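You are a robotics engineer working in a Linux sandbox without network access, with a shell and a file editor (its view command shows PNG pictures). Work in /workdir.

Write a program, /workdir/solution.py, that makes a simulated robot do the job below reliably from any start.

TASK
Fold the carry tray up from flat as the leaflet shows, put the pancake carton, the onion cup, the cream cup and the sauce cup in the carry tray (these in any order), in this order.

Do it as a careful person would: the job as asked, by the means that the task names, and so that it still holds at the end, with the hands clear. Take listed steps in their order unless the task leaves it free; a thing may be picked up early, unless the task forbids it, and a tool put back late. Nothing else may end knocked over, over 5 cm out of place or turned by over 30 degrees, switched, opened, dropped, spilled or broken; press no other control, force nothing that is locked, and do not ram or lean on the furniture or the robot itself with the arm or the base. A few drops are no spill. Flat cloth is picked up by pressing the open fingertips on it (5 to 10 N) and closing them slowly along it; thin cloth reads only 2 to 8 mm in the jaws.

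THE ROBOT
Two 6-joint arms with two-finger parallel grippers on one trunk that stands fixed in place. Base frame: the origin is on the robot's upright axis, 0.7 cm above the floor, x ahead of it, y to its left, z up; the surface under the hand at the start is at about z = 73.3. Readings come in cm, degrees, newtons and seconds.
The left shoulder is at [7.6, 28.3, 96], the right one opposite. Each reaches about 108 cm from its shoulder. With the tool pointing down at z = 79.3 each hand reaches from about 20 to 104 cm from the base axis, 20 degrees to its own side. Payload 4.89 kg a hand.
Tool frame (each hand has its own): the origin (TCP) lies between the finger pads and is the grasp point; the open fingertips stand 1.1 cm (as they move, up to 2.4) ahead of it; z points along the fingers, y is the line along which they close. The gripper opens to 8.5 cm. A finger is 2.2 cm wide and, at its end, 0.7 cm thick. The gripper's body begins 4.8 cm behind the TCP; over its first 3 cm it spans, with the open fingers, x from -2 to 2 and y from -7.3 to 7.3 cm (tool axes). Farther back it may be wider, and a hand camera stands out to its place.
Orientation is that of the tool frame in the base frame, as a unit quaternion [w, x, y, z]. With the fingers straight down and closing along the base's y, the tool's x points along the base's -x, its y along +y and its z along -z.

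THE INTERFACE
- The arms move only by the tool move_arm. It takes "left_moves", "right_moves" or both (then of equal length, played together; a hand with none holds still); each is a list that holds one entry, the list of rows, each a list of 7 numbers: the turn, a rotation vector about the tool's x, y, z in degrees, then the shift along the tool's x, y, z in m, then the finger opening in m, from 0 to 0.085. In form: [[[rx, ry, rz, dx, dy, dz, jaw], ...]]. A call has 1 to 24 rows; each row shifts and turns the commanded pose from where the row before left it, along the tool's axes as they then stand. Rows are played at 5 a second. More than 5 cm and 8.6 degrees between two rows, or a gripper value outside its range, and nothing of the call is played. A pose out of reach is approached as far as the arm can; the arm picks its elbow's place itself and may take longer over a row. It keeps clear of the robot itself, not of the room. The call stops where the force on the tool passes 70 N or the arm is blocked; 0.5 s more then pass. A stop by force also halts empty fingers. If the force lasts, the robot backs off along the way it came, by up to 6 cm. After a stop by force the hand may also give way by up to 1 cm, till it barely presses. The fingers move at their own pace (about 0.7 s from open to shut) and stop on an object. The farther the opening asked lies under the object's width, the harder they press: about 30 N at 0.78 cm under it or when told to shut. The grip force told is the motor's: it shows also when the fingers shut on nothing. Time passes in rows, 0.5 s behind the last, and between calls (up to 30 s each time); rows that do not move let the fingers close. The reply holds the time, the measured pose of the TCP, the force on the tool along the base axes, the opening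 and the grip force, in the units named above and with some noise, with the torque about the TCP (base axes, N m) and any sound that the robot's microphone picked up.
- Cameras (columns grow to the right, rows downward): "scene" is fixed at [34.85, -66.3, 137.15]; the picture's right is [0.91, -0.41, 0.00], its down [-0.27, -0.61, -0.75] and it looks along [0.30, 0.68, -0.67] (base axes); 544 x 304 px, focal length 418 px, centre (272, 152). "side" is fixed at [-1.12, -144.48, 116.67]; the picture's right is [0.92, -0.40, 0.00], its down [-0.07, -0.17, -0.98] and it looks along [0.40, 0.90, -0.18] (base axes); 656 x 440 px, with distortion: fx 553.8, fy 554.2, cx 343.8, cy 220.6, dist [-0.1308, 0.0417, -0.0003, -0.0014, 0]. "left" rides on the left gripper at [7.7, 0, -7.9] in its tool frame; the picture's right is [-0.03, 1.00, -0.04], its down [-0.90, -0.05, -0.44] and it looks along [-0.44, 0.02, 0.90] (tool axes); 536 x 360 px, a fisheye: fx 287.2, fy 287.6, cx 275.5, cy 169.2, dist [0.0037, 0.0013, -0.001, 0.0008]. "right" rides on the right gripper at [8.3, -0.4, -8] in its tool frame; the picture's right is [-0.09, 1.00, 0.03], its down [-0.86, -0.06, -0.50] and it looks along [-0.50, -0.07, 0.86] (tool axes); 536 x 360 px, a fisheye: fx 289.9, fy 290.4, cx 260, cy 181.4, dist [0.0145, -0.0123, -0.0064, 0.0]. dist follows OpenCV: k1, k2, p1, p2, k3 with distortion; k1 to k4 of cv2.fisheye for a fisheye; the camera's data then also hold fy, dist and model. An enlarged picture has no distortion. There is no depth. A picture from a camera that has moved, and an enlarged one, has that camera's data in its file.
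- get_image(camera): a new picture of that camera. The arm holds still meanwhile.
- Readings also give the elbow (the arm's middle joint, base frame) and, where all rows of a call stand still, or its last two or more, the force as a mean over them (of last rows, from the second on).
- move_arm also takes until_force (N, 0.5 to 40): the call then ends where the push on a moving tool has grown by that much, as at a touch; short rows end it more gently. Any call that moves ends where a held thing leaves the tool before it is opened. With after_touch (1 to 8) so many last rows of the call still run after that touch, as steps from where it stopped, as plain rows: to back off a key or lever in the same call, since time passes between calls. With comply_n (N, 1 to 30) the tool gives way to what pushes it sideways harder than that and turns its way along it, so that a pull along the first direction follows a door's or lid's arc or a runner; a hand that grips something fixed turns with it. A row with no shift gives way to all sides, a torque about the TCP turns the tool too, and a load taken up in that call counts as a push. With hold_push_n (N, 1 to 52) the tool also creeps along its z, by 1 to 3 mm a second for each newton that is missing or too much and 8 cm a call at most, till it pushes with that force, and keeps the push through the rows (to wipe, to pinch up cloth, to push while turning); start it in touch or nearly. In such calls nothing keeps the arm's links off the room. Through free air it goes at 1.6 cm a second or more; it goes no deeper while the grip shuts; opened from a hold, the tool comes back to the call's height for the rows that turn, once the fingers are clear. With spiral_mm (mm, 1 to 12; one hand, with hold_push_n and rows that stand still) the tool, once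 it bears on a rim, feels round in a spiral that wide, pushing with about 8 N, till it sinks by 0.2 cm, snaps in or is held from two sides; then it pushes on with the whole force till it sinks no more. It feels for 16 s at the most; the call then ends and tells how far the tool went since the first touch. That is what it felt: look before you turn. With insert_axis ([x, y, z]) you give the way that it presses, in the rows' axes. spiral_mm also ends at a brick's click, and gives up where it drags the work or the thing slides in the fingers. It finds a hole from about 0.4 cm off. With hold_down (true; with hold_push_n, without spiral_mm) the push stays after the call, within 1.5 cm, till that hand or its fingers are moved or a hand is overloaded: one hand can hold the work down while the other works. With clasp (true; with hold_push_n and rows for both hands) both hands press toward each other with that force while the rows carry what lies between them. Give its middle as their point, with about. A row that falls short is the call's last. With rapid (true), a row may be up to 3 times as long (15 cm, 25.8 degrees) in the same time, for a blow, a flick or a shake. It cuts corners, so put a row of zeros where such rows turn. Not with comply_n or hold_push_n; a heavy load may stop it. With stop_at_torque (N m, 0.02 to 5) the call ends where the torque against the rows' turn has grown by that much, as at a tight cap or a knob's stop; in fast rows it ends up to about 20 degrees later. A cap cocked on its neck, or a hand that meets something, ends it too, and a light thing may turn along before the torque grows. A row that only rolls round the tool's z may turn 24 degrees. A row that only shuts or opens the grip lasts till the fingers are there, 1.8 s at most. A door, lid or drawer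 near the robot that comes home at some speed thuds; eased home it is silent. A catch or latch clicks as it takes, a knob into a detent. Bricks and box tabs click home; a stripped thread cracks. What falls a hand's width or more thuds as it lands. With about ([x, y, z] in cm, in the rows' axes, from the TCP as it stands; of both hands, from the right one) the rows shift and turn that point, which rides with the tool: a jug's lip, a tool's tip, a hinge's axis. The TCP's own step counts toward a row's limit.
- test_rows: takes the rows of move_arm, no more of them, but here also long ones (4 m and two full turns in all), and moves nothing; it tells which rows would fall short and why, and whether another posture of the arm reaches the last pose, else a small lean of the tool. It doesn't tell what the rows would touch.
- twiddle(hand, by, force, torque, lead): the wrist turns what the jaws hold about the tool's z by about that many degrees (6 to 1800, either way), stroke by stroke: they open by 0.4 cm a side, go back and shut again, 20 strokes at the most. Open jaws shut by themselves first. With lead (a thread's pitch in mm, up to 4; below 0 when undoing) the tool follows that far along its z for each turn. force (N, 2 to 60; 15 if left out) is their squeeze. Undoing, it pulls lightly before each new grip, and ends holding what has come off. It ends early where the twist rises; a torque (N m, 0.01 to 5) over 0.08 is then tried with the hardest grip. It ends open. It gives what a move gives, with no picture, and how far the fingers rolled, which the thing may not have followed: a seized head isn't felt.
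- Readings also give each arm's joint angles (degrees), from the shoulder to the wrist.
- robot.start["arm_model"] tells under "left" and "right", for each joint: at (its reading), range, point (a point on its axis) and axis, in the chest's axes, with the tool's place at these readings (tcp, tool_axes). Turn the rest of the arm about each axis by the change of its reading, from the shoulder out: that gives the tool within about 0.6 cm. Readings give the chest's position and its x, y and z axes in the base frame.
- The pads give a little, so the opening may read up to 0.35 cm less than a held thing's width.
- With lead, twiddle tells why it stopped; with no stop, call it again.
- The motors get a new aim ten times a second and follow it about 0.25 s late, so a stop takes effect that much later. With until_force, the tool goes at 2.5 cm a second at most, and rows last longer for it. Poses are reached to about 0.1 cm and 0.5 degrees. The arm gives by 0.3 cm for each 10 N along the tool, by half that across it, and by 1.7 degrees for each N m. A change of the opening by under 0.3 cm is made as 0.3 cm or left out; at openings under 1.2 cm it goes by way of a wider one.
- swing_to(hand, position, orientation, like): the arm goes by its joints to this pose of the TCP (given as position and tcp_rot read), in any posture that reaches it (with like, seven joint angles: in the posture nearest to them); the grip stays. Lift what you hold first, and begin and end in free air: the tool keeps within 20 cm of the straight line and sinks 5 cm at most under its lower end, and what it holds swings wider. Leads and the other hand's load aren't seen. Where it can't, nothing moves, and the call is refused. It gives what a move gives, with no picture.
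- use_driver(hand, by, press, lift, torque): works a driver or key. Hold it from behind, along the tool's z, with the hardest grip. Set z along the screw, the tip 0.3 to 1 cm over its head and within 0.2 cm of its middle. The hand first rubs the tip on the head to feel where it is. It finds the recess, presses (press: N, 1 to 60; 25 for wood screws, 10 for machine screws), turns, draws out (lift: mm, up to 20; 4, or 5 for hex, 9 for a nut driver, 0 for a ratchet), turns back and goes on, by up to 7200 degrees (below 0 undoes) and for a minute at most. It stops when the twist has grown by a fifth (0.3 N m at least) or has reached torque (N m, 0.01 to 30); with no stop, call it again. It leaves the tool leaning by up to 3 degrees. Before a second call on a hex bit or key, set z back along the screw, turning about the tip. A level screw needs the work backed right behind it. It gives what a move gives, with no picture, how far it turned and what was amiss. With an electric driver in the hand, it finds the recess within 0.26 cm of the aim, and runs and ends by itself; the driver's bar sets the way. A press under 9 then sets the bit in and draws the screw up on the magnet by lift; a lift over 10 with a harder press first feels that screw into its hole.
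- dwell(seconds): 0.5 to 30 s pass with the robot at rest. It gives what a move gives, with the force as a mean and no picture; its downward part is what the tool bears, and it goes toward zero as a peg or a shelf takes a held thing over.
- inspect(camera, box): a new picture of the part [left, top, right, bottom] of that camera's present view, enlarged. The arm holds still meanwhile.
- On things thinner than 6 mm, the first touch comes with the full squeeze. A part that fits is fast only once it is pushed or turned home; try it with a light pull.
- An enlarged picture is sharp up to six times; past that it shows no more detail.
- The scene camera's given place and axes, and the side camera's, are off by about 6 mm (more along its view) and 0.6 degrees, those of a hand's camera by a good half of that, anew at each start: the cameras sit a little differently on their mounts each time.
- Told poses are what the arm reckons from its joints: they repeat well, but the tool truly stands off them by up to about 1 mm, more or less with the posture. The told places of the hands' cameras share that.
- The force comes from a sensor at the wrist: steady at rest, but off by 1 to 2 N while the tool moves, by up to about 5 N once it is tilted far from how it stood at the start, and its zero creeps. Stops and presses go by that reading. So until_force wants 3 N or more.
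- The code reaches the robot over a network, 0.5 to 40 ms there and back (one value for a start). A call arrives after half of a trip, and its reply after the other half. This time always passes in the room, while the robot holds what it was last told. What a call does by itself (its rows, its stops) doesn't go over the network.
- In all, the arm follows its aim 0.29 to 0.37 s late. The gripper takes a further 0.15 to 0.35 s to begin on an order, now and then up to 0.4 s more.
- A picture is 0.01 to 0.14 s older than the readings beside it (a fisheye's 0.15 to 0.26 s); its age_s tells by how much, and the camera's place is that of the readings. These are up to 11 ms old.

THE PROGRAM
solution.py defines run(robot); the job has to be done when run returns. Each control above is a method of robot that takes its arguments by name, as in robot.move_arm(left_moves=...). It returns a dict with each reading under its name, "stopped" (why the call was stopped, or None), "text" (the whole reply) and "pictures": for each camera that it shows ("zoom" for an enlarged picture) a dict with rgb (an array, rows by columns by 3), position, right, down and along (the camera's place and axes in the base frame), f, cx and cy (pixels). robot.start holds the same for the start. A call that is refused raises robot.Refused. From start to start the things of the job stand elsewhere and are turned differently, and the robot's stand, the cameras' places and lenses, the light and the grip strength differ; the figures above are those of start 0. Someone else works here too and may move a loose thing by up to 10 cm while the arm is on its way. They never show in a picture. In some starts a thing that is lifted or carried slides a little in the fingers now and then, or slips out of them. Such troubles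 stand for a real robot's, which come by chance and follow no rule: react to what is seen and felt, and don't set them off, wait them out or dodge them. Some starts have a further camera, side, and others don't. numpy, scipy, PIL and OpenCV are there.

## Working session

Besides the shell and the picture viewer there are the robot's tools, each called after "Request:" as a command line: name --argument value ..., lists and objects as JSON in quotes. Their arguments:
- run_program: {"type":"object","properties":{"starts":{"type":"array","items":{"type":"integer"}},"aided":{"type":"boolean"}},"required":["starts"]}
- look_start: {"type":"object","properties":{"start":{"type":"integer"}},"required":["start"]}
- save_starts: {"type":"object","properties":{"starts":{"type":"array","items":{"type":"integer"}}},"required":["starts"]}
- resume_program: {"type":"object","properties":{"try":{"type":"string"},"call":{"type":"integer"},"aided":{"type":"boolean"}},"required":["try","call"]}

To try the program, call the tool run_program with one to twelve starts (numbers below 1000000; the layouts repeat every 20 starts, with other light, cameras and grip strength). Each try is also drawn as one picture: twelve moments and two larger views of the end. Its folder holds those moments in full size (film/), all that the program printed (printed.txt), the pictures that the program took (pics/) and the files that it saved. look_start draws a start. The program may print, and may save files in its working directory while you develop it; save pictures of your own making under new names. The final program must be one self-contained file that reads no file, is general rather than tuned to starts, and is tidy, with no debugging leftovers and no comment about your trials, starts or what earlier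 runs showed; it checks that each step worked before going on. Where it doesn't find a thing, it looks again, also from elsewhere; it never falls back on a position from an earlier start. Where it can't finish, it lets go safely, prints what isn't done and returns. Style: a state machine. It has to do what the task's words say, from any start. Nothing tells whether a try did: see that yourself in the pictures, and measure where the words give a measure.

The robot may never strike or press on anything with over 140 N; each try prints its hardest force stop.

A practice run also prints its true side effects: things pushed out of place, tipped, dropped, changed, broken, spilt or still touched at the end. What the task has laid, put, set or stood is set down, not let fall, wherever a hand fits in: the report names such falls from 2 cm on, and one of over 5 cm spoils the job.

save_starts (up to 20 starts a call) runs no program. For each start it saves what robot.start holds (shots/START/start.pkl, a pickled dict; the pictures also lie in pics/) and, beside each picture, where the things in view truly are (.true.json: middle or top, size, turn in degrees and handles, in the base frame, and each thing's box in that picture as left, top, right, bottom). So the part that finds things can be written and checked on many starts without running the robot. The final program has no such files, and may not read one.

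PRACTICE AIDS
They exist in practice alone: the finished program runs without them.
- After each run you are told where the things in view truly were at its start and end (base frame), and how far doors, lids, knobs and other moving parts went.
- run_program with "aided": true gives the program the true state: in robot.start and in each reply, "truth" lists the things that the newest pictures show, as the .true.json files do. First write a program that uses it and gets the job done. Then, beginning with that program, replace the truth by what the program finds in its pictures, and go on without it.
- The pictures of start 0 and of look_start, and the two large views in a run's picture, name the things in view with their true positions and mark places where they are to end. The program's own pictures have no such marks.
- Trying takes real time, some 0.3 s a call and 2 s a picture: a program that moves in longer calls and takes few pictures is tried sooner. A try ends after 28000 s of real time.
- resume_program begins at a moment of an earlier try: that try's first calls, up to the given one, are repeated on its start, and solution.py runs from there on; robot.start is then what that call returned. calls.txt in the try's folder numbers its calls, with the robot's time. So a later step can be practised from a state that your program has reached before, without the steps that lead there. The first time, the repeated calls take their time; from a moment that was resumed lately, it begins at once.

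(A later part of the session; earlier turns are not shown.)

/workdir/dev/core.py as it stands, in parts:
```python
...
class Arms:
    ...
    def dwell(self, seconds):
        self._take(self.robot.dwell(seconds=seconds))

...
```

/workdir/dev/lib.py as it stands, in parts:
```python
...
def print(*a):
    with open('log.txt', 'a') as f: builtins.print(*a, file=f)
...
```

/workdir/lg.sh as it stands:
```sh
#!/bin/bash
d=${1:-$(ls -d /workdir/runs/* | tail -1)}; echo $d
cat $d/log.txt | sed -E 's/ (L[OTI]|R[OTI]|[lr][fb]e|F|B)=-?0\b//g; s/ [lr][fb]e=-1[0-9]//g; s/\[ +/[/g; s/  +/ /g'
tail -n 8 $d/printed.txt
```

```bash
cd /workdir && cat > solution.py <<'EOF'
def run(robot):
    print(robot.start['text'][:1500])
    for i in range(3):
        r = robot.dwell(seconds=0.5); print(r['left_position'], r['left_contact_force'], r['left_gripper_width'], r['left_grip_force'])
EOF
./lg.sh runs/030_start3 | sed -n '/#24 /,/#36 /p' | cut -c1-120
```

```text
61 l #24 hold [-0.07 3.95 0.45] F [1.3 -2.8 2.2] T=(59.9, -17.8, 103.0) stopped in row 21 (left hand): the force on the 
64 l #25 hold>bear_down [-0.08 3.92 0.31] F [-6.2 5.5 38.2] 
66 l #26 brace>bear_down [-0.08 3.92 0.32] F [-3.4 1.4 47.5] 
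 SEE v8 hold>look q0.96 err [0.07 0.07 -0.07] -0.5 
73 l #29 brace>bear_down [-0.05 3.95 0.32] F [-9.3 3.2 48.4] 
81 r #31 pry [13.51 0.99 0.05] F [8. 0.6 2.8] 
82 r #32 pry [13.39 0.94 0.14] F [-0.1 -0.2 0.5] T=(59.7, -17.7, 102.0) stopped in row 4 (left hand): the force on the t
!! FAILED long_wall stopped in row 4 (left hand): the force on the tool passed its limit at 70 N (the readings are from 
87 r #33 back_off [13.49 1.01 12.94] F [-0.1 -0. -0.1] T=(59.8, -17.9, 102.0) 
89 l #34 let_go [0.03 3.95 3.75] F [1.2 -3. -0.1] T=(59.8, -17.8, 102.0) 
92 l #35 back_off [0.01 3.95 12.97] F [0.5 -2.6 -1. ] 
 SEE v9 back_off>overview q0.98 err [0.08 0.01 -0.07] -0.2 
== STATE long_wall call 38
 SEE v10 hold>look q0.94 err [0.07 0.04 -0.07] -0.3 
110 l #42 hold [0.03 3.89 0.47] F [1. -2. 2.8] stopped in row 20 (left hand): the force on the tool changed by as muc
113 l #43 hold>bear_down [0.03 3.87 0.3 ] F [-8. 6. 38.5] 
115 l #44 brace>bear_down [0.04 3.86 0.31] F [-3. 1.7 47.3] 
 SEE v11 hold>look q0.96 err [0.1 -0.01 -0.07] -0.3 
120 l #47 brace>bear_down [0.01 3.92 0.31] F [-10.2 0.7 48. ] 
128 r #49 pry [13.48 0.98 0.06] F [7.6 1.1 2.1] 
130 r #50 pry [11.46 0.95 4.09] F [15.1 -0.7 11.4] F=53 
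132 r #51 pry [14.31 1.03 4.04] F [-0.5 0.2 0.2] F=23 
134 l #52 brace>bear_down [0.01 3.91 0.3 ] F [-4.6 -1.5 47.7] 
140 r #53 fold_over [9.21 -5.53 3.88] F [3.8 -0.5 -1.4] F=83 T=(59.8, -17.9, 102.0) 
143 r #54 fold_over [5.52 -5.53 2.59] F [6.9 -0.2 12. ] F=142 
153 r #55 fold_over [5.45 -5.54 2.47] F [5.8 -0.6 9.4] F=145 lfe=-24 rfe=-24 
156 r #56 long_wall [11.05 -5.54 4.07] F [-0.1 0.2 0.4] F=86 
 SEE v12 long_wall>look q0.92 err [0.09 0.09 -0.07] -0.7 B=86/0/0/0
== STATE long_wall call 58
163 l #59 brace>bear_down [0.01 3.9 0.31] F [7.9 -0.9 47.8] 
170 r #61 pry [-13.71 1.03 0.06] F [-15.5 -0.5 9.5] 
173 r #62 pry [-11.59 1.05 4.21] F [-14.8 -1. 12.3] B=56 
174 r #63 pry [-14.32 1.02 3.96] F [0.3 0.5 0.5] B=24 
176 l #64 brace>bear_down [0. 3.9 0.31] F [5.9 -1.6 48. ] 
182 r #65 fold_over [-9.23 -5.48 3.79] F [-4.1 1.3 -0.2] B=86 
185 r #66 fold_over [-5.64 -5.47 2.43] F [-14.9 0.9 11.7] B=146 lbe=-25 rbe=-25 
196 r #67 fold_over [-5.58 -5.47 2.37] F [-11.1 0.9 8.1] lbe=-29 rbe=-29 
198 r #68 long_wall [-11.05 -5.51 4.01] F [0. 0.2 0.5] B=87 
 SEE v13 long_wall>look q0.96 err [0.06 0.1 -0.07] -0.4 F=88/86/-10/-10
== STATE ears call 70
 SEE v14 ears>look q0.97 err [0.07 0.08 -0.07] -0.5 
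213 r #74 ear [4.18 -6.93 1.64] F [-0.5 -0.6 0.5] F=84 lfe=145 T=(59.7, -17.9, 102.0) 
220 r #75 ear [4.17 -6.93 1.64] F [-0.7 -0.4 0.6] 
222 r #76 ear [5.4 -12.85 1.57] F [-0.2 0.4 0. ] lfe=85 
229 r #78 ear [-4.11 -6.88 1.59] F [0.6 -0.2 0.6] lbe=143 
236 r #79 ear [-4.11 -6.89 1.58] F [0.6 -0.2 0.7] 
238 r #80 ear [-5.32 -12.82 1.6 ] F [0. 0.7 0.4] B=84 lbe=84 
 SEE v15 ears>look q0.96 err [0.11 0.02 -0.07] -0.4 rbe=85/-13 rfe=85/-10
== STATE ears call 82
245 l #83 let_go [-0.42 4.12 1.22] F [0.5 -2.9 -0.3] T=(59.3, -17.8, 102.0) 
 SEE v16 hold>look q0.86 err [0.08 0.09 -0.07] -0.6/84
258 r #87 hold [0.05 -5.35 0.56] F [0.4 0. 1.1] stopped in row 19 (right hand): the force on the tool changed by as mu
260 r #88 hold>bear_down [0.06 -5.34 0.49] F [-8. 3.2 40.1] 
263 r #89 brace>bear_down [0.06 -5.35 0.49] F [-4.6 -2.2 47.5] 
 SEE v17 hold>look q0.99 err [0.21 0.08 -0.07] -0.3/85
 SEE v18 ears>look q0.99 err [0.18 0.09 -0.07] -0.3 F=84/83
276 l #95 ear [4.17 6.98 1.59] F [-1.3 -0.3 -0.1] rfe=145 
283 l #96 ear [4.17 6.99 1.59] F [-1.4 -0.5 -0.2] 
285 l #97 ear [5.3 12.89 1.55] F [-1. -1.5 -0.7] rfe=85 
292 l #99 ear [-4.11 6.98 1.58] F [-0.4 0.3 -0. ] B=87 rbe=142 
299 l #100 ear [-4.11 6.98 1.59] F [-0.5 0.4 -0.1] 
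301 l #101 ear [-5.3 12.88 1.54] F [-0.2 -1.2 -0.3] B=84 rbe=84 
 SEE v19 ears>look q0.99 err [0.19 0.11 -0.07] -0.3 lbe=85/84 lfe=85/85
== STATE crease call 103
 ITEM v20 survey onion q0.75 [24.92 23.84] err [0.32 -0.14] dw -0.06 dh -0.20 tilt 0
 ITEM v20 survey panca q0.98 [10.45 21.35] err [0.15 0.08] dw 0.09 dh -0.22 tilt 0
317 l #107 pry [0.04 21.16 0.04] F [-1.4 9.4 4.7] 
320 l #108 pry [0.08 18.95 3.8 ] F [-0.4 4.5 2.7] RT=13 RI=46 
321 l #109 pry [0.01 22.03 3.95] F [-0.2 -1.5 -0.3] RT=1 RI=20 
327 l #110 fold_over [0.04 15.73 3.75] F [-1. 2.8 1. ] RO=4 RT=12 RI=88 
328 l #111 fold_over [0.03 15.29 3.64] F [-0.8 2.2 1.7] RI=96 
332 l #112 fold_over [0.04 15.28 3.63] F [-0.7 2. 1.6] 
334 l #113 crease [0.04 21.73 3.51] F [-0. -1. -0.3] RO=1 RT=1 RI=54 
 SEE v21 crease>look q1.00 err [0.2 0.15 -0.07] -0.2 LI=57/0
== STATE lift_end call 115
343 l #117 lift_end [0.03 16.29 3.05] F [0.7 -3.7 0.6] w 0.29 38.1 RT=3 RI=65 
348 l #118 lift_end [0.03 11.49 7.72] F [2.5 0.9 -4.1] w 0.29 38.6 RO=58 RI=51 
351 l #119 lift_end [-0. 11.45 7.71] F [-0. 1. 0.5] w 8.52 0.1 RO=28 RT=1 RI=54 
354 l #120 lift_end [0.02 16.69 11.56] F [-0.5 -1.3 0.2] w 8.52 0.0 
 SEE v22 lift_end>look q0.98 err [0.21 0.16 -0.07] -0.1 LO=28/0
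== STATE roll_end call 122
366 l #124 roll_end [4.31 11.52 3.66] F [-0.7 1.1 -0.3] rfe=89 rbe=89 RO=85 
373 l #125 roll_end [4.31 11.51 3.66] F [-0.7 0.7 -0.2] 
377 l #126 roll_end [4.26 6.48 6.41] F [0.4 0. 1.6] RT=6 RI=82 
381 l #127 roll_end [4.28 9.02 6.06] F [0.9 -0.6 1.4] w 5.2 0.3 RO=78 RI=89 
384 l #128 roll_end [4.3 9.2 3.25] F [0.9 -13.8 5.9] w 5.36 7.2 RO=83 RT=9 RI=119 
386 l #129 roll_end [4.32 8.53 3.23] F [-0.7 -2.4 4.1] w 2.96 1.0 RO=87 RI=129 stopped in row 9 (left hand): the held th
387 l #130 roll_end [4.32 8.53 3.22] F [0.5 -1.6 2.5] w 2.96 2.1 
389 l #131 roll_end [4.37 8.67 2.32] F [-2.3 -0.7 1.5] w 2.08 5.2 F=86 B=86 RO=90 RT=18 RI=137 stopped in row 6 (left ha
392 l #132 roll_end [4.39 8.69 2.21] F [-1.9 -0.4 9.7] w 2.08 4.3 
394 l #133 roll_end [4.42 8.9 1.85] F [-1.6 -4.2 11.8] w 1.64 8.3 RT=35 RI=130 
396 l #134 roll_end [4.39 9.19 1.6 ] F [-0.1 -5.9 7.5] w 1.12 10.9 RT=52 RI=124 
399 r #135 let_go [-0.37 -5.27 2.06] F [0.4 0.2 0.5] RT=56 RI=121 T=(59.3, -17.7, 102.0) 
402 r #137 press_tabs [-4.22 9.1 6.36] F [0.8 -0.5 0.5] 
404 r #138 press_tabs [-4.22 9.07 5.62] F [-1.6 -0.3 14.6] RT=63 RI=116 stopped in row 7 (left hand): the held thing lef
406 r #139 press_tabs [-4.21 9.06 5.51] F [-0.2 -0.1 15.3] RT=68 RI=112 
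407 r #140 press [-4.22 9.08 5.4 ] F [-2.5 -2.4 21.4] F=88 B=88 RT=81 RI=100 heard: click, click 
409 r #141 press [-4.22 9.06 5.3 ] F [-4.9 -2.9 27.1] RT=89 RI=92 
411 r #142 press [-4.21 9.09 5.22] F [-7.1 -2.1 34. ] RT=95 RI=85 
412 l #143 press_tabs [4.38 9.28 1.25] F [0.1 -0.9 -0.9] w 1.96 0.1 
415 l #144 press_tabs [4.37 9.28 1.25] F [-0.2 -1.9 -0.4] w 1.96 0.0 
418 r #145 press_tabs [-4.29 8.91 8.63] F [1.4 -4.9 -5.5] 
419 r #146 press_tabs [0.02 -3.99 9.83] F [0.8 -0.7 0.8] 
423 l #147 roll_end [4.36 9.35 8.27] F [0.5 -0.3 -0.7] w 1.96 0.0 
 SEE v23 roll_end>overview q0.99 err [0.13 0.1 -0.07] -0.5 LO=89/-0 LT=92/0 LI=88/0
== STATE crease call 150
 ITEM v24 survey cream q1.00 [-15.73 -25.7 ] err [0.13 0.11] dw -0.04 dh -0.20 tilt 0
 ITEM v24 survey sauce q1.00 [-5.63 -33.49] err [0.18 0.09] dw 0.01 dh -0.20 tilt 0
438 l #153 hold [-0.07 5.44 0.52] F [0.7 -2.3 1.5] stopped in row 19 (left hand): the force on the tool changed by as mu
441 l #154 hold>bear_down [-0.06 5.42 0.47] F [-6.9 5.1 39. ] 
444 l #155 brace>bear_down [-0.05 5.42 0.47] F [-5. 5.8 47.3] 
 SEE v25 hold>look q0.99 err [0.05 0.07 -0.07] -0.3 F=88/88
454 r #159 pry [0.09 -21.29 0.06] F [1.3 -8. 5.2] 
457 r #160 pry [0.09 -19.36 4.07] F [-1.6 -11.6 12. ] LT=9 LI=45 
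459 r #161 pry [0.03 -21.97 3.93] F [0.1 1. 0.3] LT=1 LI=19 
464 r #162 fold_over [0. -15.76 3.71] F [-0.1 -2.7 1.7] LO=5 LT=12 LI=90 
465 r #163 fold_over [0.04 -15.34 3.6 ] F [-0.4 -2.6 1.6] LI=98 
469 r #164 fold_over [0.03 -15.33 3.59] F [-0.4 -2.4 1.5] 
471 r #165 crease [0.04 -21.75 3.43] F [0.8 1.2 0.5] LO=1 LT=1 LI=55 
 SEE v26 crease>look q1.00 err [0.06 -0. -0.07] -0.3 RI=59/86
== STATE lift_end call 167
480 r #169 lift_end [0.04 -16.32 3.03] F [1.8 0.4 0.8] w 0.29 38.2 LT=3 LI=66 
485 r #170 lift_end [0.02 -11.38 7.79] F [-1.4 -0.7 -1.2] w 0.29 38.7 lfe=87 lbe=87 LO=61 LI=49 
487 r #171 lift_end [0.04 -11.43 7.81] F [0.4 0.6 0.1] w 8.52 0.1 lfe=85 lbe=84 LO=28 LT=1 LI=55 
490 r #172 lift_end [0.05 -16.71 11.44] F [0.5 0.9 0.6] w 8.52 0.0 
 SEE v27 lift_end>look q1.00 err [0.06 -0.06 -0.07] -0.3 RO=28/89
== STATE roll_end call 174
503 r #176 roll_end [-4.3 -11.51 3.62] F [0.4 -1.3 0.6] lfe=89 lbe=89 LO=85 
509 r #177 roll_end [-4.3 -11.53 3.62] F [0.2 -1.1 0.7] 
514 r #178 roll_end [-4.29 -6.52 6.36] F [0.4 0.2 2. ] LT=6 LI=83 
517 r #179 roll_end [-4.31 -9.06 6.05] F [1. 0.7 1.8] w 5.24 0.2 LO=76 LI=92 
520 r #180 roll_end [-4.31 -9.2 3.46] F [-3.5 14.8 18.3] w 5.49 10.7 LO=79 LT=8 LI=117 
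522 r #181 roll_end [-4.28 -8.61 3.16] F [0.7 1. 3.5] w 3.0 0.5 LO=87 LI=128 stopped in row 8 (right hand): the held thi
523 r #182 roll_end [-4.29 -8.61 3.15] F [0.8 0.8 3.4] w 3.0 0.4 
526 r #183 roll_end [-4.28 -8.7 1.98] F [0. 2.8 8.5] w 2.27 2.5 LO=90 LT=15 LI=139 
529 r #184 roll_end [-4.27 -9.01 1.69] F [-1. 3.6 11. ] w 1.64 7.1 LT=36 LI=130 T=(59.3, -17.8, 102.0) 
531 r #185 roll_end [-4.28 -9.31 1.41] F [0.8 4.2 7. ] w 1.12 8.9 LT=52 LI=124 
533 l #186 let_go [-0.15 5.65 1.54] F [0.4 -1.8 -0.3] LT=56 LI=122 
537 l #188 press_tabs [4.32 -9.04 6.43] F [0.9 -3.2 -0.1] LT=59 LI=120 
539 l #189 press_tabs [4.32 -9.01 5.53] F [0.1 -2.2 6.4] T=(59.4, -17.8, 102.0) 
541 l #190 press [4.32 -9.02 5.51] F [-0.5 -1.4 11.2] LT=61 
542 l #191 press [4.31 -9.11 5.44] F [-1.2 -1. 17. ] LT=68 LI=112 
544 l #192 press [4.33 -9.09 5.3 ] F [-2.2 1.4 20.4] LT=80 LI=100 heard: click, click 
546 l #193 press [4.34 -9.12 5.3 ] F [-3.3 2.4 26.3] T=(59.4, -17.8, 101.0) 
547 l #194 press [4.36 -9.17 5.14] F [-3.9 3.5 29.7] LT=94 LI=86 T=(59.5, -17.8, 101.0) 
549 l #195 press [4.37 -9.21 5.12] F [-4.9 4.7 35.1] 
552 r #196 press_tabs [-4.25 -9.5 1.22] F [0.6 0.9 1.2] w 2.04 0.0 
554 r #197 press_tabs [-4.25 -9.5 1.22] F [0.2 0.8 1. ] w 2.04 0.0 
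557 l #198 press_tabs [4.4 -9.1 8. ] F [0.7 -3.8 -0.4] 
558 l #199 press_tabs [0.02 3.99 10.07] F [0.1 -2.7 -1.1] 
562 r #200 roll_end [-4.29 -9.39 8.28] F [0.3 0.8 0.8] w 2.04 0.1 
 SEE v28 roll_end>overview q0.99 err [0.15 -0. -0.07] -0.0 RO=90/89 RT=92/94 RI=88/86
== STATE fetch call 203
 ITEM v29 seek onion q1.00 [24.36 24.52] err [0.21 0.03] dw -0.01 dh -0.20 tilt 0
 ITEM v29 seek panca q0.95 [9.86 22.02] err [-0.06 0.41] dw 0.14 dh -0.20 tilt 0
 ITEM v30 take onion q1.00 [24.34 24.48] err [0.19 -0.02] dw -0.03 dh -0.20 tilt 0
 ITEM v31 take onion q1.00 [28.27 20.34] err [0.34 -0.04] dw -0.00 dh -0.20 tilt 0
 ITEM v32 take onion q1.00 [28.18 20.48] err [0.23 0.08] dw -0.03 dh -0.20 tilt 0
 ITEM v33 take onion q1.00 [28.23 20.39] err [0.29 0.01] dw -0.03 dh -0.21 tilt 0
586 l #216 take [28.2 20.47 4.11] F [0.2 -1. -0.4] w 6.53 0.0 
589 l #217 take [28.21 20.46 1.31] F [-0.6 -0.5 -0.2] w 6.53 0.1 
590 l #218 take [28.21 20.46 1.31] F [-0.5 -0.4 -0.2] w 5.12 0.0 
592 l #219 take [28.2 20.45 1.31] F [-0.5 -0.4 -0.2] w 4.84 0.0 
593 l #220 take [28.2 20.45 1.31] F [-0.5 -0.4 -0.2] w 4.56 0.4 
594 l #221 take [28.2 20.45 1.33] F [-0.5 -0.3 0.1] w 4.56 19.4 
== STATE stow call 221
596 l #222 stow [28.17 20.45 3.26] F [-1. -0.8 -0.5] w 4.56 19.6 
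600 l #223 stow>go_over [-2.39 4.73 8.12] F [-0.7 -1.1 -0.6] w 4.56 19.5 
 SEE v34 stow q1.00 err [0.16 -0. -0.07] -0.1 
605 l #225 lower [-2.35 4.83 1.63] F [0. -0.8 0.3] w 4.56 20.1 stopped in row 24 (left hand): the force on the tool chan
607 l #226 release [-2.33 4.84 1.63] F [-0.1 -0.7 0.5] w 5.53 0.1 
610 l #227 release [-2.33 4.84 7.62] F [-0.7 -1.4 -0.8] w 5.53 0.0 
== STATE check call 227
 SEE v35 check>overview q0.99 err [0.14 0.02 -0.07] -0.2 
 ITEM v35 check onion q1.00 [-2.11 5.1 ] err [0.31 0.16] dw 0.04 dh -0.20 tilt 0
 ITEM v35 check panca q0.77 [10.08 21.71] err [0.27 0.16] dw 0.12 dh -0.23 tilt 0
 ITEM v35 check cream q0.90 [-15.7 -25.69] err [0.01 0.07] dw -0.02 dh -0.20 tilt 0
== STATE fetch call 229
 ITEM v36 seek onion q1.00 [-2.31 4.83] err [0.16 -0.14] dw 0.03 dh -0.21 tilt 0
 ITEM v36 seek panca q0.98 [10.05 21.73] err [0.24 0.16] dw 0.20 dh -0.22 tilt 0
 ITEM v37 take panca q1.00 [10.01 21.73] err [0.21 0.16] dw 0.09 dh -0.22 tilt 0
 ITEM v38 take panca q1.00 [9.92 21.65] err [0.13 0.07] dw 0.00 dh -0.21 tilt 0
623 l #237 take [9.89 21.66 4.47] F [-0.3 -1.7 -0.3] w 7.12 0.1 
626 l #238 take [9.93 21.63 1.2 ] F [-1.1 -1.1 0.4] w 7.12 0.0 
628 l #239 take [9.93 21.63 1.2 ] F [-1.1 -1. 0.2] w 5.72 0.1 
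629 l #240 take [9.9 21.69 1.2 ] F [-1.3 -0.9 0. ] w 5.4 0.1 
630 l #241 take [9.89 21.69 1.2 ] F [-1.3 -0.8 -0. ] w 5.12 0.6 
632 l #242 take [9.89 21.69 1.21] F [-1.3 -0.6 0.2] w 5.04 11.3 
== STATE stow call 242
633 l #243 stow [9.87 21.71 3.2 ] F [-0.3 -0.7 -2. ] w 5.04 11.5 
636 l #244 stow>go_over [-2.41 -2.81 8. ] F [-0.3 -0.7 -1. ] w 5.04 11.0 
 SEE v39 stow q1.00 err [0.18 0.01 -0.07] -0.2 B=90/89
642 l #246 lower [-2.4 -2.82 1.51] F [0.1 -0.5 0.4] w 5.04 11.1 T=(59.6, -17.8, 101.0) stopped in row 24 (left hand): th
644 l #247 release [-2.4 -2.82 1.51] F [0. -0.5 0. ] w 6.01 0.0 
646 l #248 release [-2.39 -2.81 7.52] F [-0.4 -0.9 -0.9] w 6.01 0.1 
== STATE check call 248
 SEE v40 check>overview q0.99 err [0.07 0.04 -0.07] -0.2 
 ITEM v40 check onion q1.00 [-2.11 5.08] err [0.34 0.15] dw 0.05 dh -0.20 tilt 0
 ITEM v40 check panca q0.95 [-2.09 -2.81] err [0.43 0.1 ] dw 0.06 dh -0.21 tilt 0
 ITEM v40 check cream q0.92 [-15.72 -25.73] err [0.03 0.04] dw -0.01 dh -0.20 tilt 0
== STATE fetch call 250
 ITEM v41 seek cream q1.00 [-15.56 -25.75] err [0.19 0.04] dw -0.01 dh -0.20 tilt 0
 ITEM v41 seek sauce q1.00 [-5.37 -33.41] err [0.24 0.02] dw 0.08 dh -0.20 tilt 0
 ITEM v42 take cream q1.00 [-15.58 -25.7 ] err [0.17 0.09] dw -0.01 dh -0.20 tilt 0
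 ITEM v43 take cream q1.00 [-15.52 -25.63] err [0.21 0.17] dw -0.01 dh -0.21 tilt 0
663 r #259 take [-15.53 -25.69 4.03] F [0.4 0.8 0.9] w 6.53 0.1 
665 r #260 take [-15.53 -25.67 1.27] F [0.3 0.7 1.4] w 6.53 0.1 
667 r #261 take [-15.53 -25.67 1.26] F [0.5 0.5 1.3] w 5.24 0.1 
669 r #262 take [-15.53 -25.67 1.26] F [0.5 0.5 1.3] w 4.84 0.1 
670 r #263 take [-15.54 -25.67 1.26] F [0.5 0.6 1.4] w 4.56 0.3 
671 r #264 take [-15.54 -25.67 1.28] F [0.5 0.5 1.6] w 4.56 19.3 
== STATE stow call 264
673 r #265 stow [-15.52 -25.64 3.24] F [0.1 0.6 0.1] w 4.56 18.9 
676 r #266 stow>go_over [3.53 3.6 8.19] F [0.6 0.8 0.5] w 4.56 19.6 
 SEE v44 stow q1.00 err [0. 0.04 -0.07] -0.0 
682 r #268 lower [3.54 3.6 1.56] F [0.4 0.6 2. ] w 4.56 19.0 stopped in row 24 (right hand): the force on the tool chang
684 r #269 release [3.54 3.6 1.56] F [0.4 0.7 1.5] w 5.53 0.0 
686 r #270 release [3.52 3.58 7.61] F [0.2 0.8 0.5] w 5.53 0.2 
== STATE check call 270
 SEE v45 check>overview q0.99 err [0.02 0.03 -0.07] 0.0 
 ITEM v45 check onion q1.00 [-2.12 5.09] err [0.26 0.12] dw 0.05 dh -0.20 tilt 0
 ITEM v45 check panca q0.87 [-2.17 -2.8 ] err [0.31 0.06] dw 0.03 dh -0.21 tilt 0
 ITEM v45 check cream q1.00 [3.71 3.67] err [0.26 0.14] dw 0.07 dh -0.20 tilt 0
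== STATE fetch call 272
 ITEM v46 seek panca q0.81 [-1.87 -1.35] err [0.34 1.55] dw 0.34 dh -0.24 tilt 0
 ITEM v46 seek sauce q1.00 [-5.47 -33.3 ] err [0.2 0.1] dw 0.05 dh -0.20 tilt 0
 ITEM v47 take sauce q1.00 [-5.46 -33.23] err [0.2 0.17] dw 0.02 dh -0.20 tilt 0
 ITEM v48 take sauce q1.00 [-5.43 -33.21] err [0.22 0.2 ] dw 0.00 dh -0.20 tilt 0
700 r #280 take [-5.51 -33.25 4.03] F [0.1 0.7 1. ] w 6.6 0.2 
702 r #281 take [-5.53 -33.26 1.36] F [0.4 0.5 1.3] w 6.6 0.1 
704 r #282 take [-5.53 -33.26 1.36] F [0.5 0.7 1.1] w 5.2 0.2 
705 r #283 take [-5.53 -33.25 1.36] F [0.5 0.7 1. ] w 4.91 0.0 
706 r #284 take [-5.53 -33.26 1.36] F [0.5 0.7 1. ] w 4.6 0.0 
707 r #285 take [-5.53 -33.27 1.37] F [0.5 0.7 1.2] w 4.52 16.9 
== STATE stow call 285
709 r #286 stow [-5.53 -33.29 3.33] F [0.2 0.9 0.3] w 4.52 16.4 
712 r #287 stow>go_over [3.61 -3.58 8.12] F [0.4 1. 0.5] w 4.52 16.9 
 SEE v49 stow q1.00 err [0.02 -0.04 -0.07] 0.1 
718 r #289 lower [3.61 -3.6 1.66] F [-0.1 0.6 1.8] w 4.52 16.5 stopped in row 24 (right hand): the force on the tool cha
720 r #290 release [3.61 -3.6 1.66] F [0.2 0.7 1. ] w 5.4 0.1 
722 r #291 release [3.55 -3.6 7.69] F [0.3 0.7 0.4] w 5.4 0.1 
== STATE check call 291
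 SEE v50 check>overview q1.00 err [0.01 0.01 -0.07] -0.0 
 ITEM v50 check onion q1.00 [-2.13 5.12] err [0.24 0.13] dw 0.05 dh -0.20 tilt 0
 ITEM v50 check panca q0.94 [-2.13 -2.76] err [0.35 0.1 ] dw 0.10 dh -0.21 tilt 0
 ITEM v50 check cream q1.00 [3.72 3.69] err [0.26 0.14] dw 0.08 dh -0.20 tilt 0
 ITEM v50 check sauce q1.00 [3.77 -3.64] err [0.31 -0.05] dw 0.11 dh -0.20 tilt 0
END clicks 4 undone: 
LONG_WALL: stopped in row 4 (left hand): the force on the tool passed its limit at 70 N (the readings are from after the
```

Request:
resume_program --try "runs/030_start3" --call 32

```text
start 3: the program ran to its end; ended at 85 s after 3 calls; force stops 1, the hardest at 70 N; side effects: carry is still touched; picture: runs/031_start3/film.png
truly, at the start (base frame, cm): carry tray middle [59.8, -17.8, 73.8], turned 103.0 degrees; pancake carton middle [65.2, 5.3, 75.8], turned 155.0 degrees; carry tray inside top [59.4, -17.8, 74.0], turned 103.0 degrees; onion cup middle [78.7, 10.9, 75.5], turned -92.0 degrees; cream cup middle [49.0, -46.0, 75.5], turned -109.0 degrees; sauce cup middle [60.4, -51.6, 75.5], turned -115.0 degrees; carry tray left inner wall middle [63.8, -35.2, 73.8], turned to 0.0 degrees (shut 90.0, open 0.0); carry tray left back ear middle [53.0, -32.3, 73.8], turned to 0.0 degrees (shut 90.0, open 0.0); carry tray right inner wall middle [55.9, -0.3, 73.8], turned to 0.0 degrees (shut 90.0, open 0.0); carry tray left wall top middle [63.2, -32.4, 73.8], turned to 0.0 degrees (shut 90.0, open 0.0); carry tray right wall top middle [56.5, -3.1, 73.8], turned to 0.0 degrees (shut 90.0, open 0.0); carry tray left outer wall middle [62.5, -29.7, 73.8], turned to 0.0 degrees (shut 90.0, open 0.0); carry tray right outer wall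 middle [57.2, -5.8, 73.8], turned to 0.0 degrees (shut 90.0, open 0.0); carry tray right front ear middle [66.7, -3.2, 73.8], turned to 0.0 degrees (shut 90.0, open 0.0); carry tray right back ear middle [47.4, -7.5, 73.8], turned to 0.0 degrees (shut 90.0, open 0.0); carry tray left front ear middle [72.3, -28.0, 73.8], turned to 0.0 degrees (shut 90.0, open 0.0)
truly, at the end (base frame, cm): carry tray middle [59.8, -17.9, 73.8], turned 102.0 degrees; pancake carton middle [65.2, 5.3, 75.8], turned 155.0 degrees; carry tray inside top [59.4, -17.9, 74.0], turned 102.0 degrees; onion cup middle [78.7, 10.9, 75.5], turned -92.0 degrees; cream cup middle [49.0, -46.0, 75.5], turned -109.0 degrees; sauce cup middle [60.4, -51.6, 75.5], turned -115.0 degrees; carry tray front wall middle [69.6, -15.8, 73.9], turned to 0.0 degrees (shut 90.0, open 0.0); carry tray right outer wall middle [57.3, -5.9, 73.9], turned to 0.1 degrees (shut 90.0, open 0.0); carry tray right wall top middle [56.7, -3.1, 73.9], turned to -0.0 degrees (shut 90.0, open 0.0); carry tray back wall middle [50.0, -19.9, 73.9], turned to 0.0 degrees (shut 90.0, open 0.0); carry tray right front ear middle [66.8, -3.4, 73.9], turned to 0.0 degrees (shut 90.0, open 0.0); carry tray right back ear middle [47.5, -7.5, 73.9], turned to 0.0 degrees (shut 90.0, open 0.0); carry tray right inner wall middle [56.1, -0.4, 73.9], turned to -0.0 degrees (shut 90.0, open 0.0); carry tray left front ear middle [72.1, -28.3, 73.9], turned to 0.0 degrees (shut 90.0, open 0.0); carry tray left outer wall middle [62.3, -29.8, 73.9], turned to 0.1 degrees (shut 90.0, open 0.0); leaflet middle [91.0, -22.4, 87.0], turned -113.0 degrees
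truly, parts that move: carry tray left inner wall turns from 90 (shut) to 0 (open) degrees: 0 at the start, 0 to 0 on the way, -0 at the end; carry tray left back ear turns from 90 (shut) to 0 (open) degrees: 0 at the start, 0 to 0 on the way, 0 at the end; carry tray right inner wall turns from 90 (shut) to 0 (open) degrees: 0 at the start, 0 to 0 on the way, -0 at the end; carry tray left wall top turns from 90 (shut) to 0 (open) degrees: 0 at the start, 0 to 0 on the way, -0 at the end; carry tray right wall top turns from 90 (shut) to 0 (open) degrees: 0 at the start, 0 to 0 on the way, -0 at the end; carry tray left outer wall turns from 90 (shut) to 0 (open) degrees: 0 at the start, 0 to 0.1 on the way, 0.1 at the end; carry tray right outer wall turns from 90 (shut) to 0 (open) degrees: 0 at the start, 0 to 0.1 on the way, 0.1 at the end; carry tray right front ear turns from 90 (shut) to 0 (open) degrees: 0 at the start, 0 to 0 on the way, 0 at the end
time: 82.0
left_position: [58.88, -12.95, 76.33]
left_tcp_rot: [0.019, -0.102, 0.974, -0.202]
left_contact_force: [-0.2, -4.5, 6.5]
left_moment: [0.16, 0.08, -0.02]
left_gripper_width: 0.16
left_grip_force: 0.1
left_joint angles: [30.5, 47.2, 0.0, 90.8, 154.1, 72.8, 44.9]
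left_elbow: [32.5, 25.6, 124.9]
right_position: [72.75, -13.93, 76.15]
right_tcp_rot: [0.015, -0.106, 0.994, 0.002]
right_contact_force: [-0.1, -0.2, 0.5]
right_moment: [0.0, -0.03, 0.0]
right_gripper_width: 0.0
right_grip_force: 33.1
right_joint angles: [12.2, 46.1, 0.0, 84.4, 132.2, 90.0, 0.0]
right_elbow: [35.81, -34.89, 125.51]
right joints allow a turn about the tool's z of: [170.0, -170.0]
chest position: [-0.04, 0.0, 96.01]
chest axes: [[1.0, -0.0002, 0.0003], [0.0002, 1.0, -0.0001], [-0.0003, 0.0001, 1.0]]
stops so far: 1, the hardest at 70 N
stopped in row 4 (left hand): the force on the tool passed its limit at 70 N (the readings are from after the stop); the commanded pose is now the measured one
[58.94, -12.94, 76.24] [-0.3, -3.0, 3.6] 0.0 0.1
[58.94, -12.94, 76.24] [-0.4, -2.7, 3.7] 0.0 0.0
[58.94, -12.94, 76.24] [-0.1, -3.1, 3.6] 0.0 0.1
```

```bash
cd /workdir && ls && wc -l dev/*.py && cat dev/core.py
```

```text
build.py
dev
lg.sh
mont.py
pics
rep.py
runs
shots
sm.sh
solution.py
start0
tmp
tools_truth.py
vw.py
   173 dev/core.py
   136 dev/core_old.py
    32 dev/dbg.py
    17 dev/e1.py
    22 dev/e_kin.py
    18 dev/e_roll.py
    73 dev/hooks.py
   668 dev/job.py
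   196 dev/job0.py
   184 dev/lib.py
    38 dev/off.py
   307 dev/see.py
   195 dev/see_old.py
    39 dev/stub.py
  2098 total
"""Folds a carry tray up from its flat blank and loads it with a carton and three cups."""
import re
from collections import Counter
from contextlib import suppress
from enum import Enum, auto
from functools import partial
from itertools import product

import cv2
import numpy as np
from scipy import ndimage
from scipy.spatial.transform import Rotation

SIDE = {'left': 1, 'right': -1}
OTHER = {'left': 'right', 'right': 'left'}
DOWN = np.diag([-1.0, 1.0, -1.0])
UP = np.array([0.0, 0.0, 1.0])
WORKPLACE = np.array([60.0, 0.0, 74.0])  # middle of the hands' reach, at about table height
WIDE = 8.5            # widest opening of the jaws
TIP = 2.4             # shut fingertips ahead of the TCP
HALF_FINGER = 1.1     # half a finger's width
CARD = 0.3            # thickness of the card
RIM = 0.62            # strip between an end's outer and inner wall
TRAVEL = 13.0         # fingertip height that clears every flap
GRIP = 1.5            # fingertip height over the foot of a thing that is carried


class StepFailed(Exception):
    """A step did not give the result that it should."""


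def sn(deg):
    return np.sin(np.radians(deg))


def cs(deg):
    return np.cos(np.radians(deg))


def unit(v):
    return v / np.maximum(np.linalg.norm(v, axis=-1, keepdims=True), 1e-9)


def rot(axis, deg):
    c, s = cs(deg), sn(deg)
    return np.array({'x': [[1, 0, 0], [0, c, -s], [0, s, c]],
                     'y': [[c, 0, s], [0, 1, 0], [-s, 0, c]],
                     'z': [[c, -s, 0], [s, c, 0], [0, 0, 1]]}[axis])


def reach(opening):
    """How far the fingertips stand ahead of the TCP at this opening."""
    return np.sqrt(5.7 ** 2 - (opening / 2 - 0.55) ** 2) - 3.28


def crosswise(side):
    """Fingers down and closing along x, with the camera toward this side."""
    return rot('z', -90 * side) @ DOWN


class Arms:
    """Plays paths of absolute poses (position, rotation, opening) as rows of move_arm."""

    def __init__(self, robot):
        self.robot = robot
        self.reply = robot.start
        self.aim = {hand: self.pose(hand) for hand in SIDE}
        self.jaw = {hand: float(np.clip(self.width(hand), 0, WIDE)) for hand in SIDE}
        self.clicks = 0
        self.carrier = None

    def pose(self, hand):
        w, x, y, z = self.reply[hand + '_tcp_rot']
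        return np.array(self.reply[hand + '_position'], float), Rotation.from_quat([x, y, z, w]).as_matrix()

    def force(self, hand):
        return np.array(self.reply.get(hand + '_mean force', self.reply[hand + '_contact_force']), float)

    def width(self, hand):
        return self.reply[hand + '_gripper_width']

    def squeeze(self, hand):
        return self.reply[hand + '_grip_force']

    def sync(self, hand):
        self.aim[hand] = self.pose(hand)

    def shifted(self, hand, by, jaw=None):
        p, R = self.aim[hand]
        return p + by, R, self.jaw[hand] if jaw is None else jaw

    def dwell(self, seconds):
        self._take(self.robot.dwell(seconds=seconds))

    def move(self, hand, path, step=3.0, rest=0, **options):
        """Follows the path in rows of `step` cm, then stands still for `rest` rows."""
        stopped = self._play(hand, path, step, rest, options)
        if stopped:
            raise StepFailed(stopped)

    def feel(self, hand, path, step=0.35, force=5):
        """Follows the path up to the first touch; tells whether there was one."""
        stopped = self._play(hand, path, step, 0, dict(until_force=force))
        if stopped and 'changed by' not in stopped:
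            raise StepFailed(stopped)
        return bool(stopped)

    def travel(self, hand, path, step=3.5):
        """Follows a path through free air and makes sure that its end is reached."""
        for _ in range(3):
            self.move(hand, path, step, rest=2)
            (p, R), (q, S) = self.aim[hand], self.pose(hand)
            turn = Rotation.from_matrix(R.T @ S).as_rotvec()
            if np.linalg.norm(q - p) < 0.3 and np.linalg.norm(turn) < 0.025:
                self.aim[hand] = p + 0.3 * (q - p), R @ Rotation.from_rotvec(0.3 * turn).as_matrix()
                return
            self.sync(hand)
            path = path[-1:]
        raise StepFailed(f'the {hand} hand does not reach its place')

    def reaches(self, hand, path):
        rows, _ = self._rows(hand, path, np.inf, np.inf)
        return 'fall short' not in self.robot.test_rows(**{hand + '_moves': [rows]})['text']

    def blinds(self, camera):
        """Boxes round the parts of the grippers that may stand in this hand camera's view."""
        corners = []
        for hand in SIDE:
            (p, R), half, boxes = self.pose(hand), self.width(hand) / 2, []
            for s in (1, -1):
                boxes.append(((-1.4, 1.4), (s * (half - 0.3), s * (half + 2)), (-3, reach(2 * half) + 0.3)))
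                boxes.append(((-2.2, 2.2), (s * max(half - 1.5, 0), s * (half + 3.5)), (-6, -2.2)))
            if hand != camera:
                boxes += [((-5, 5), (-7, 7), (-14, -4.5)), ((0, 11), (-3, 3), (-12, -6))]
            if hand == self.carrier:
                boxes.append(((-4.7, 4.7), (-half, half), (-0.7, 3.5)))
            corners += [p + np.array(list(product(*box))) @ R.T for box in boxes]
        return corners

    def _take(self, reply):
        self.reply = reply
        self.clicks += sum(line.count('click') for line in reply['text'].splitlines() if line.startswith('heard'))

    def _play(self, hand, path, step, rest, options):
        path = list(path) + list(path[-1:]) * rest
        while path:
            rows, poses = self._rows(hand, path, step)
            count = min(24, len(rows) - rest - 1) if len(rows) > 24 else len(rows)
            self._take(self.robot.move_arm(**{hand + '_moves': [rows[:count]]}, **options))
            self.aim[hand], self.jaw[hand] = poses[count - 1][:2], poses[count - 1][2]
            stopped = self.reply['stopped']
            if stopped:
                self.aim = {each: self.pose(each) for each in SIDE}
                row = re.search(r'row (\d+).*left the tool', stopped)
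                if self.carrier or not row:
                    return stopped
                # Card that yields in the jaws reads like a lost load: go on from that row.
                count = max(0, int(row.group(1)) - 1)
            path = poses[count:]
        return None

    def _rows(self, hand, path, step, twist=8):
        rows, poses = [], []
        p, R = self.aim[hand]
        for q, S, jaw in path:
            turn = Rotation.from_matrix(R.T @ S).as_rotvec(degrees=True)
            count = max(1, int(np.ceil(max(np.linalg.norm(q - p) / step, np.linalg.norm(turn) / twist) - 1e-6)))
            shift, each = (q - p) / count, Rotation.from_rotvec(turn / count, degrees=True).as_matrix()
            for _ in range(count):
                rows.append([float(v) for v in (*turn / count, *R.T @ shift / 100, np.clip(jaw / 100, 0, 0.085))])
                p, R = p + shift, R @ each
                poses.append((p, R, jaw))
        return rows, poses
```

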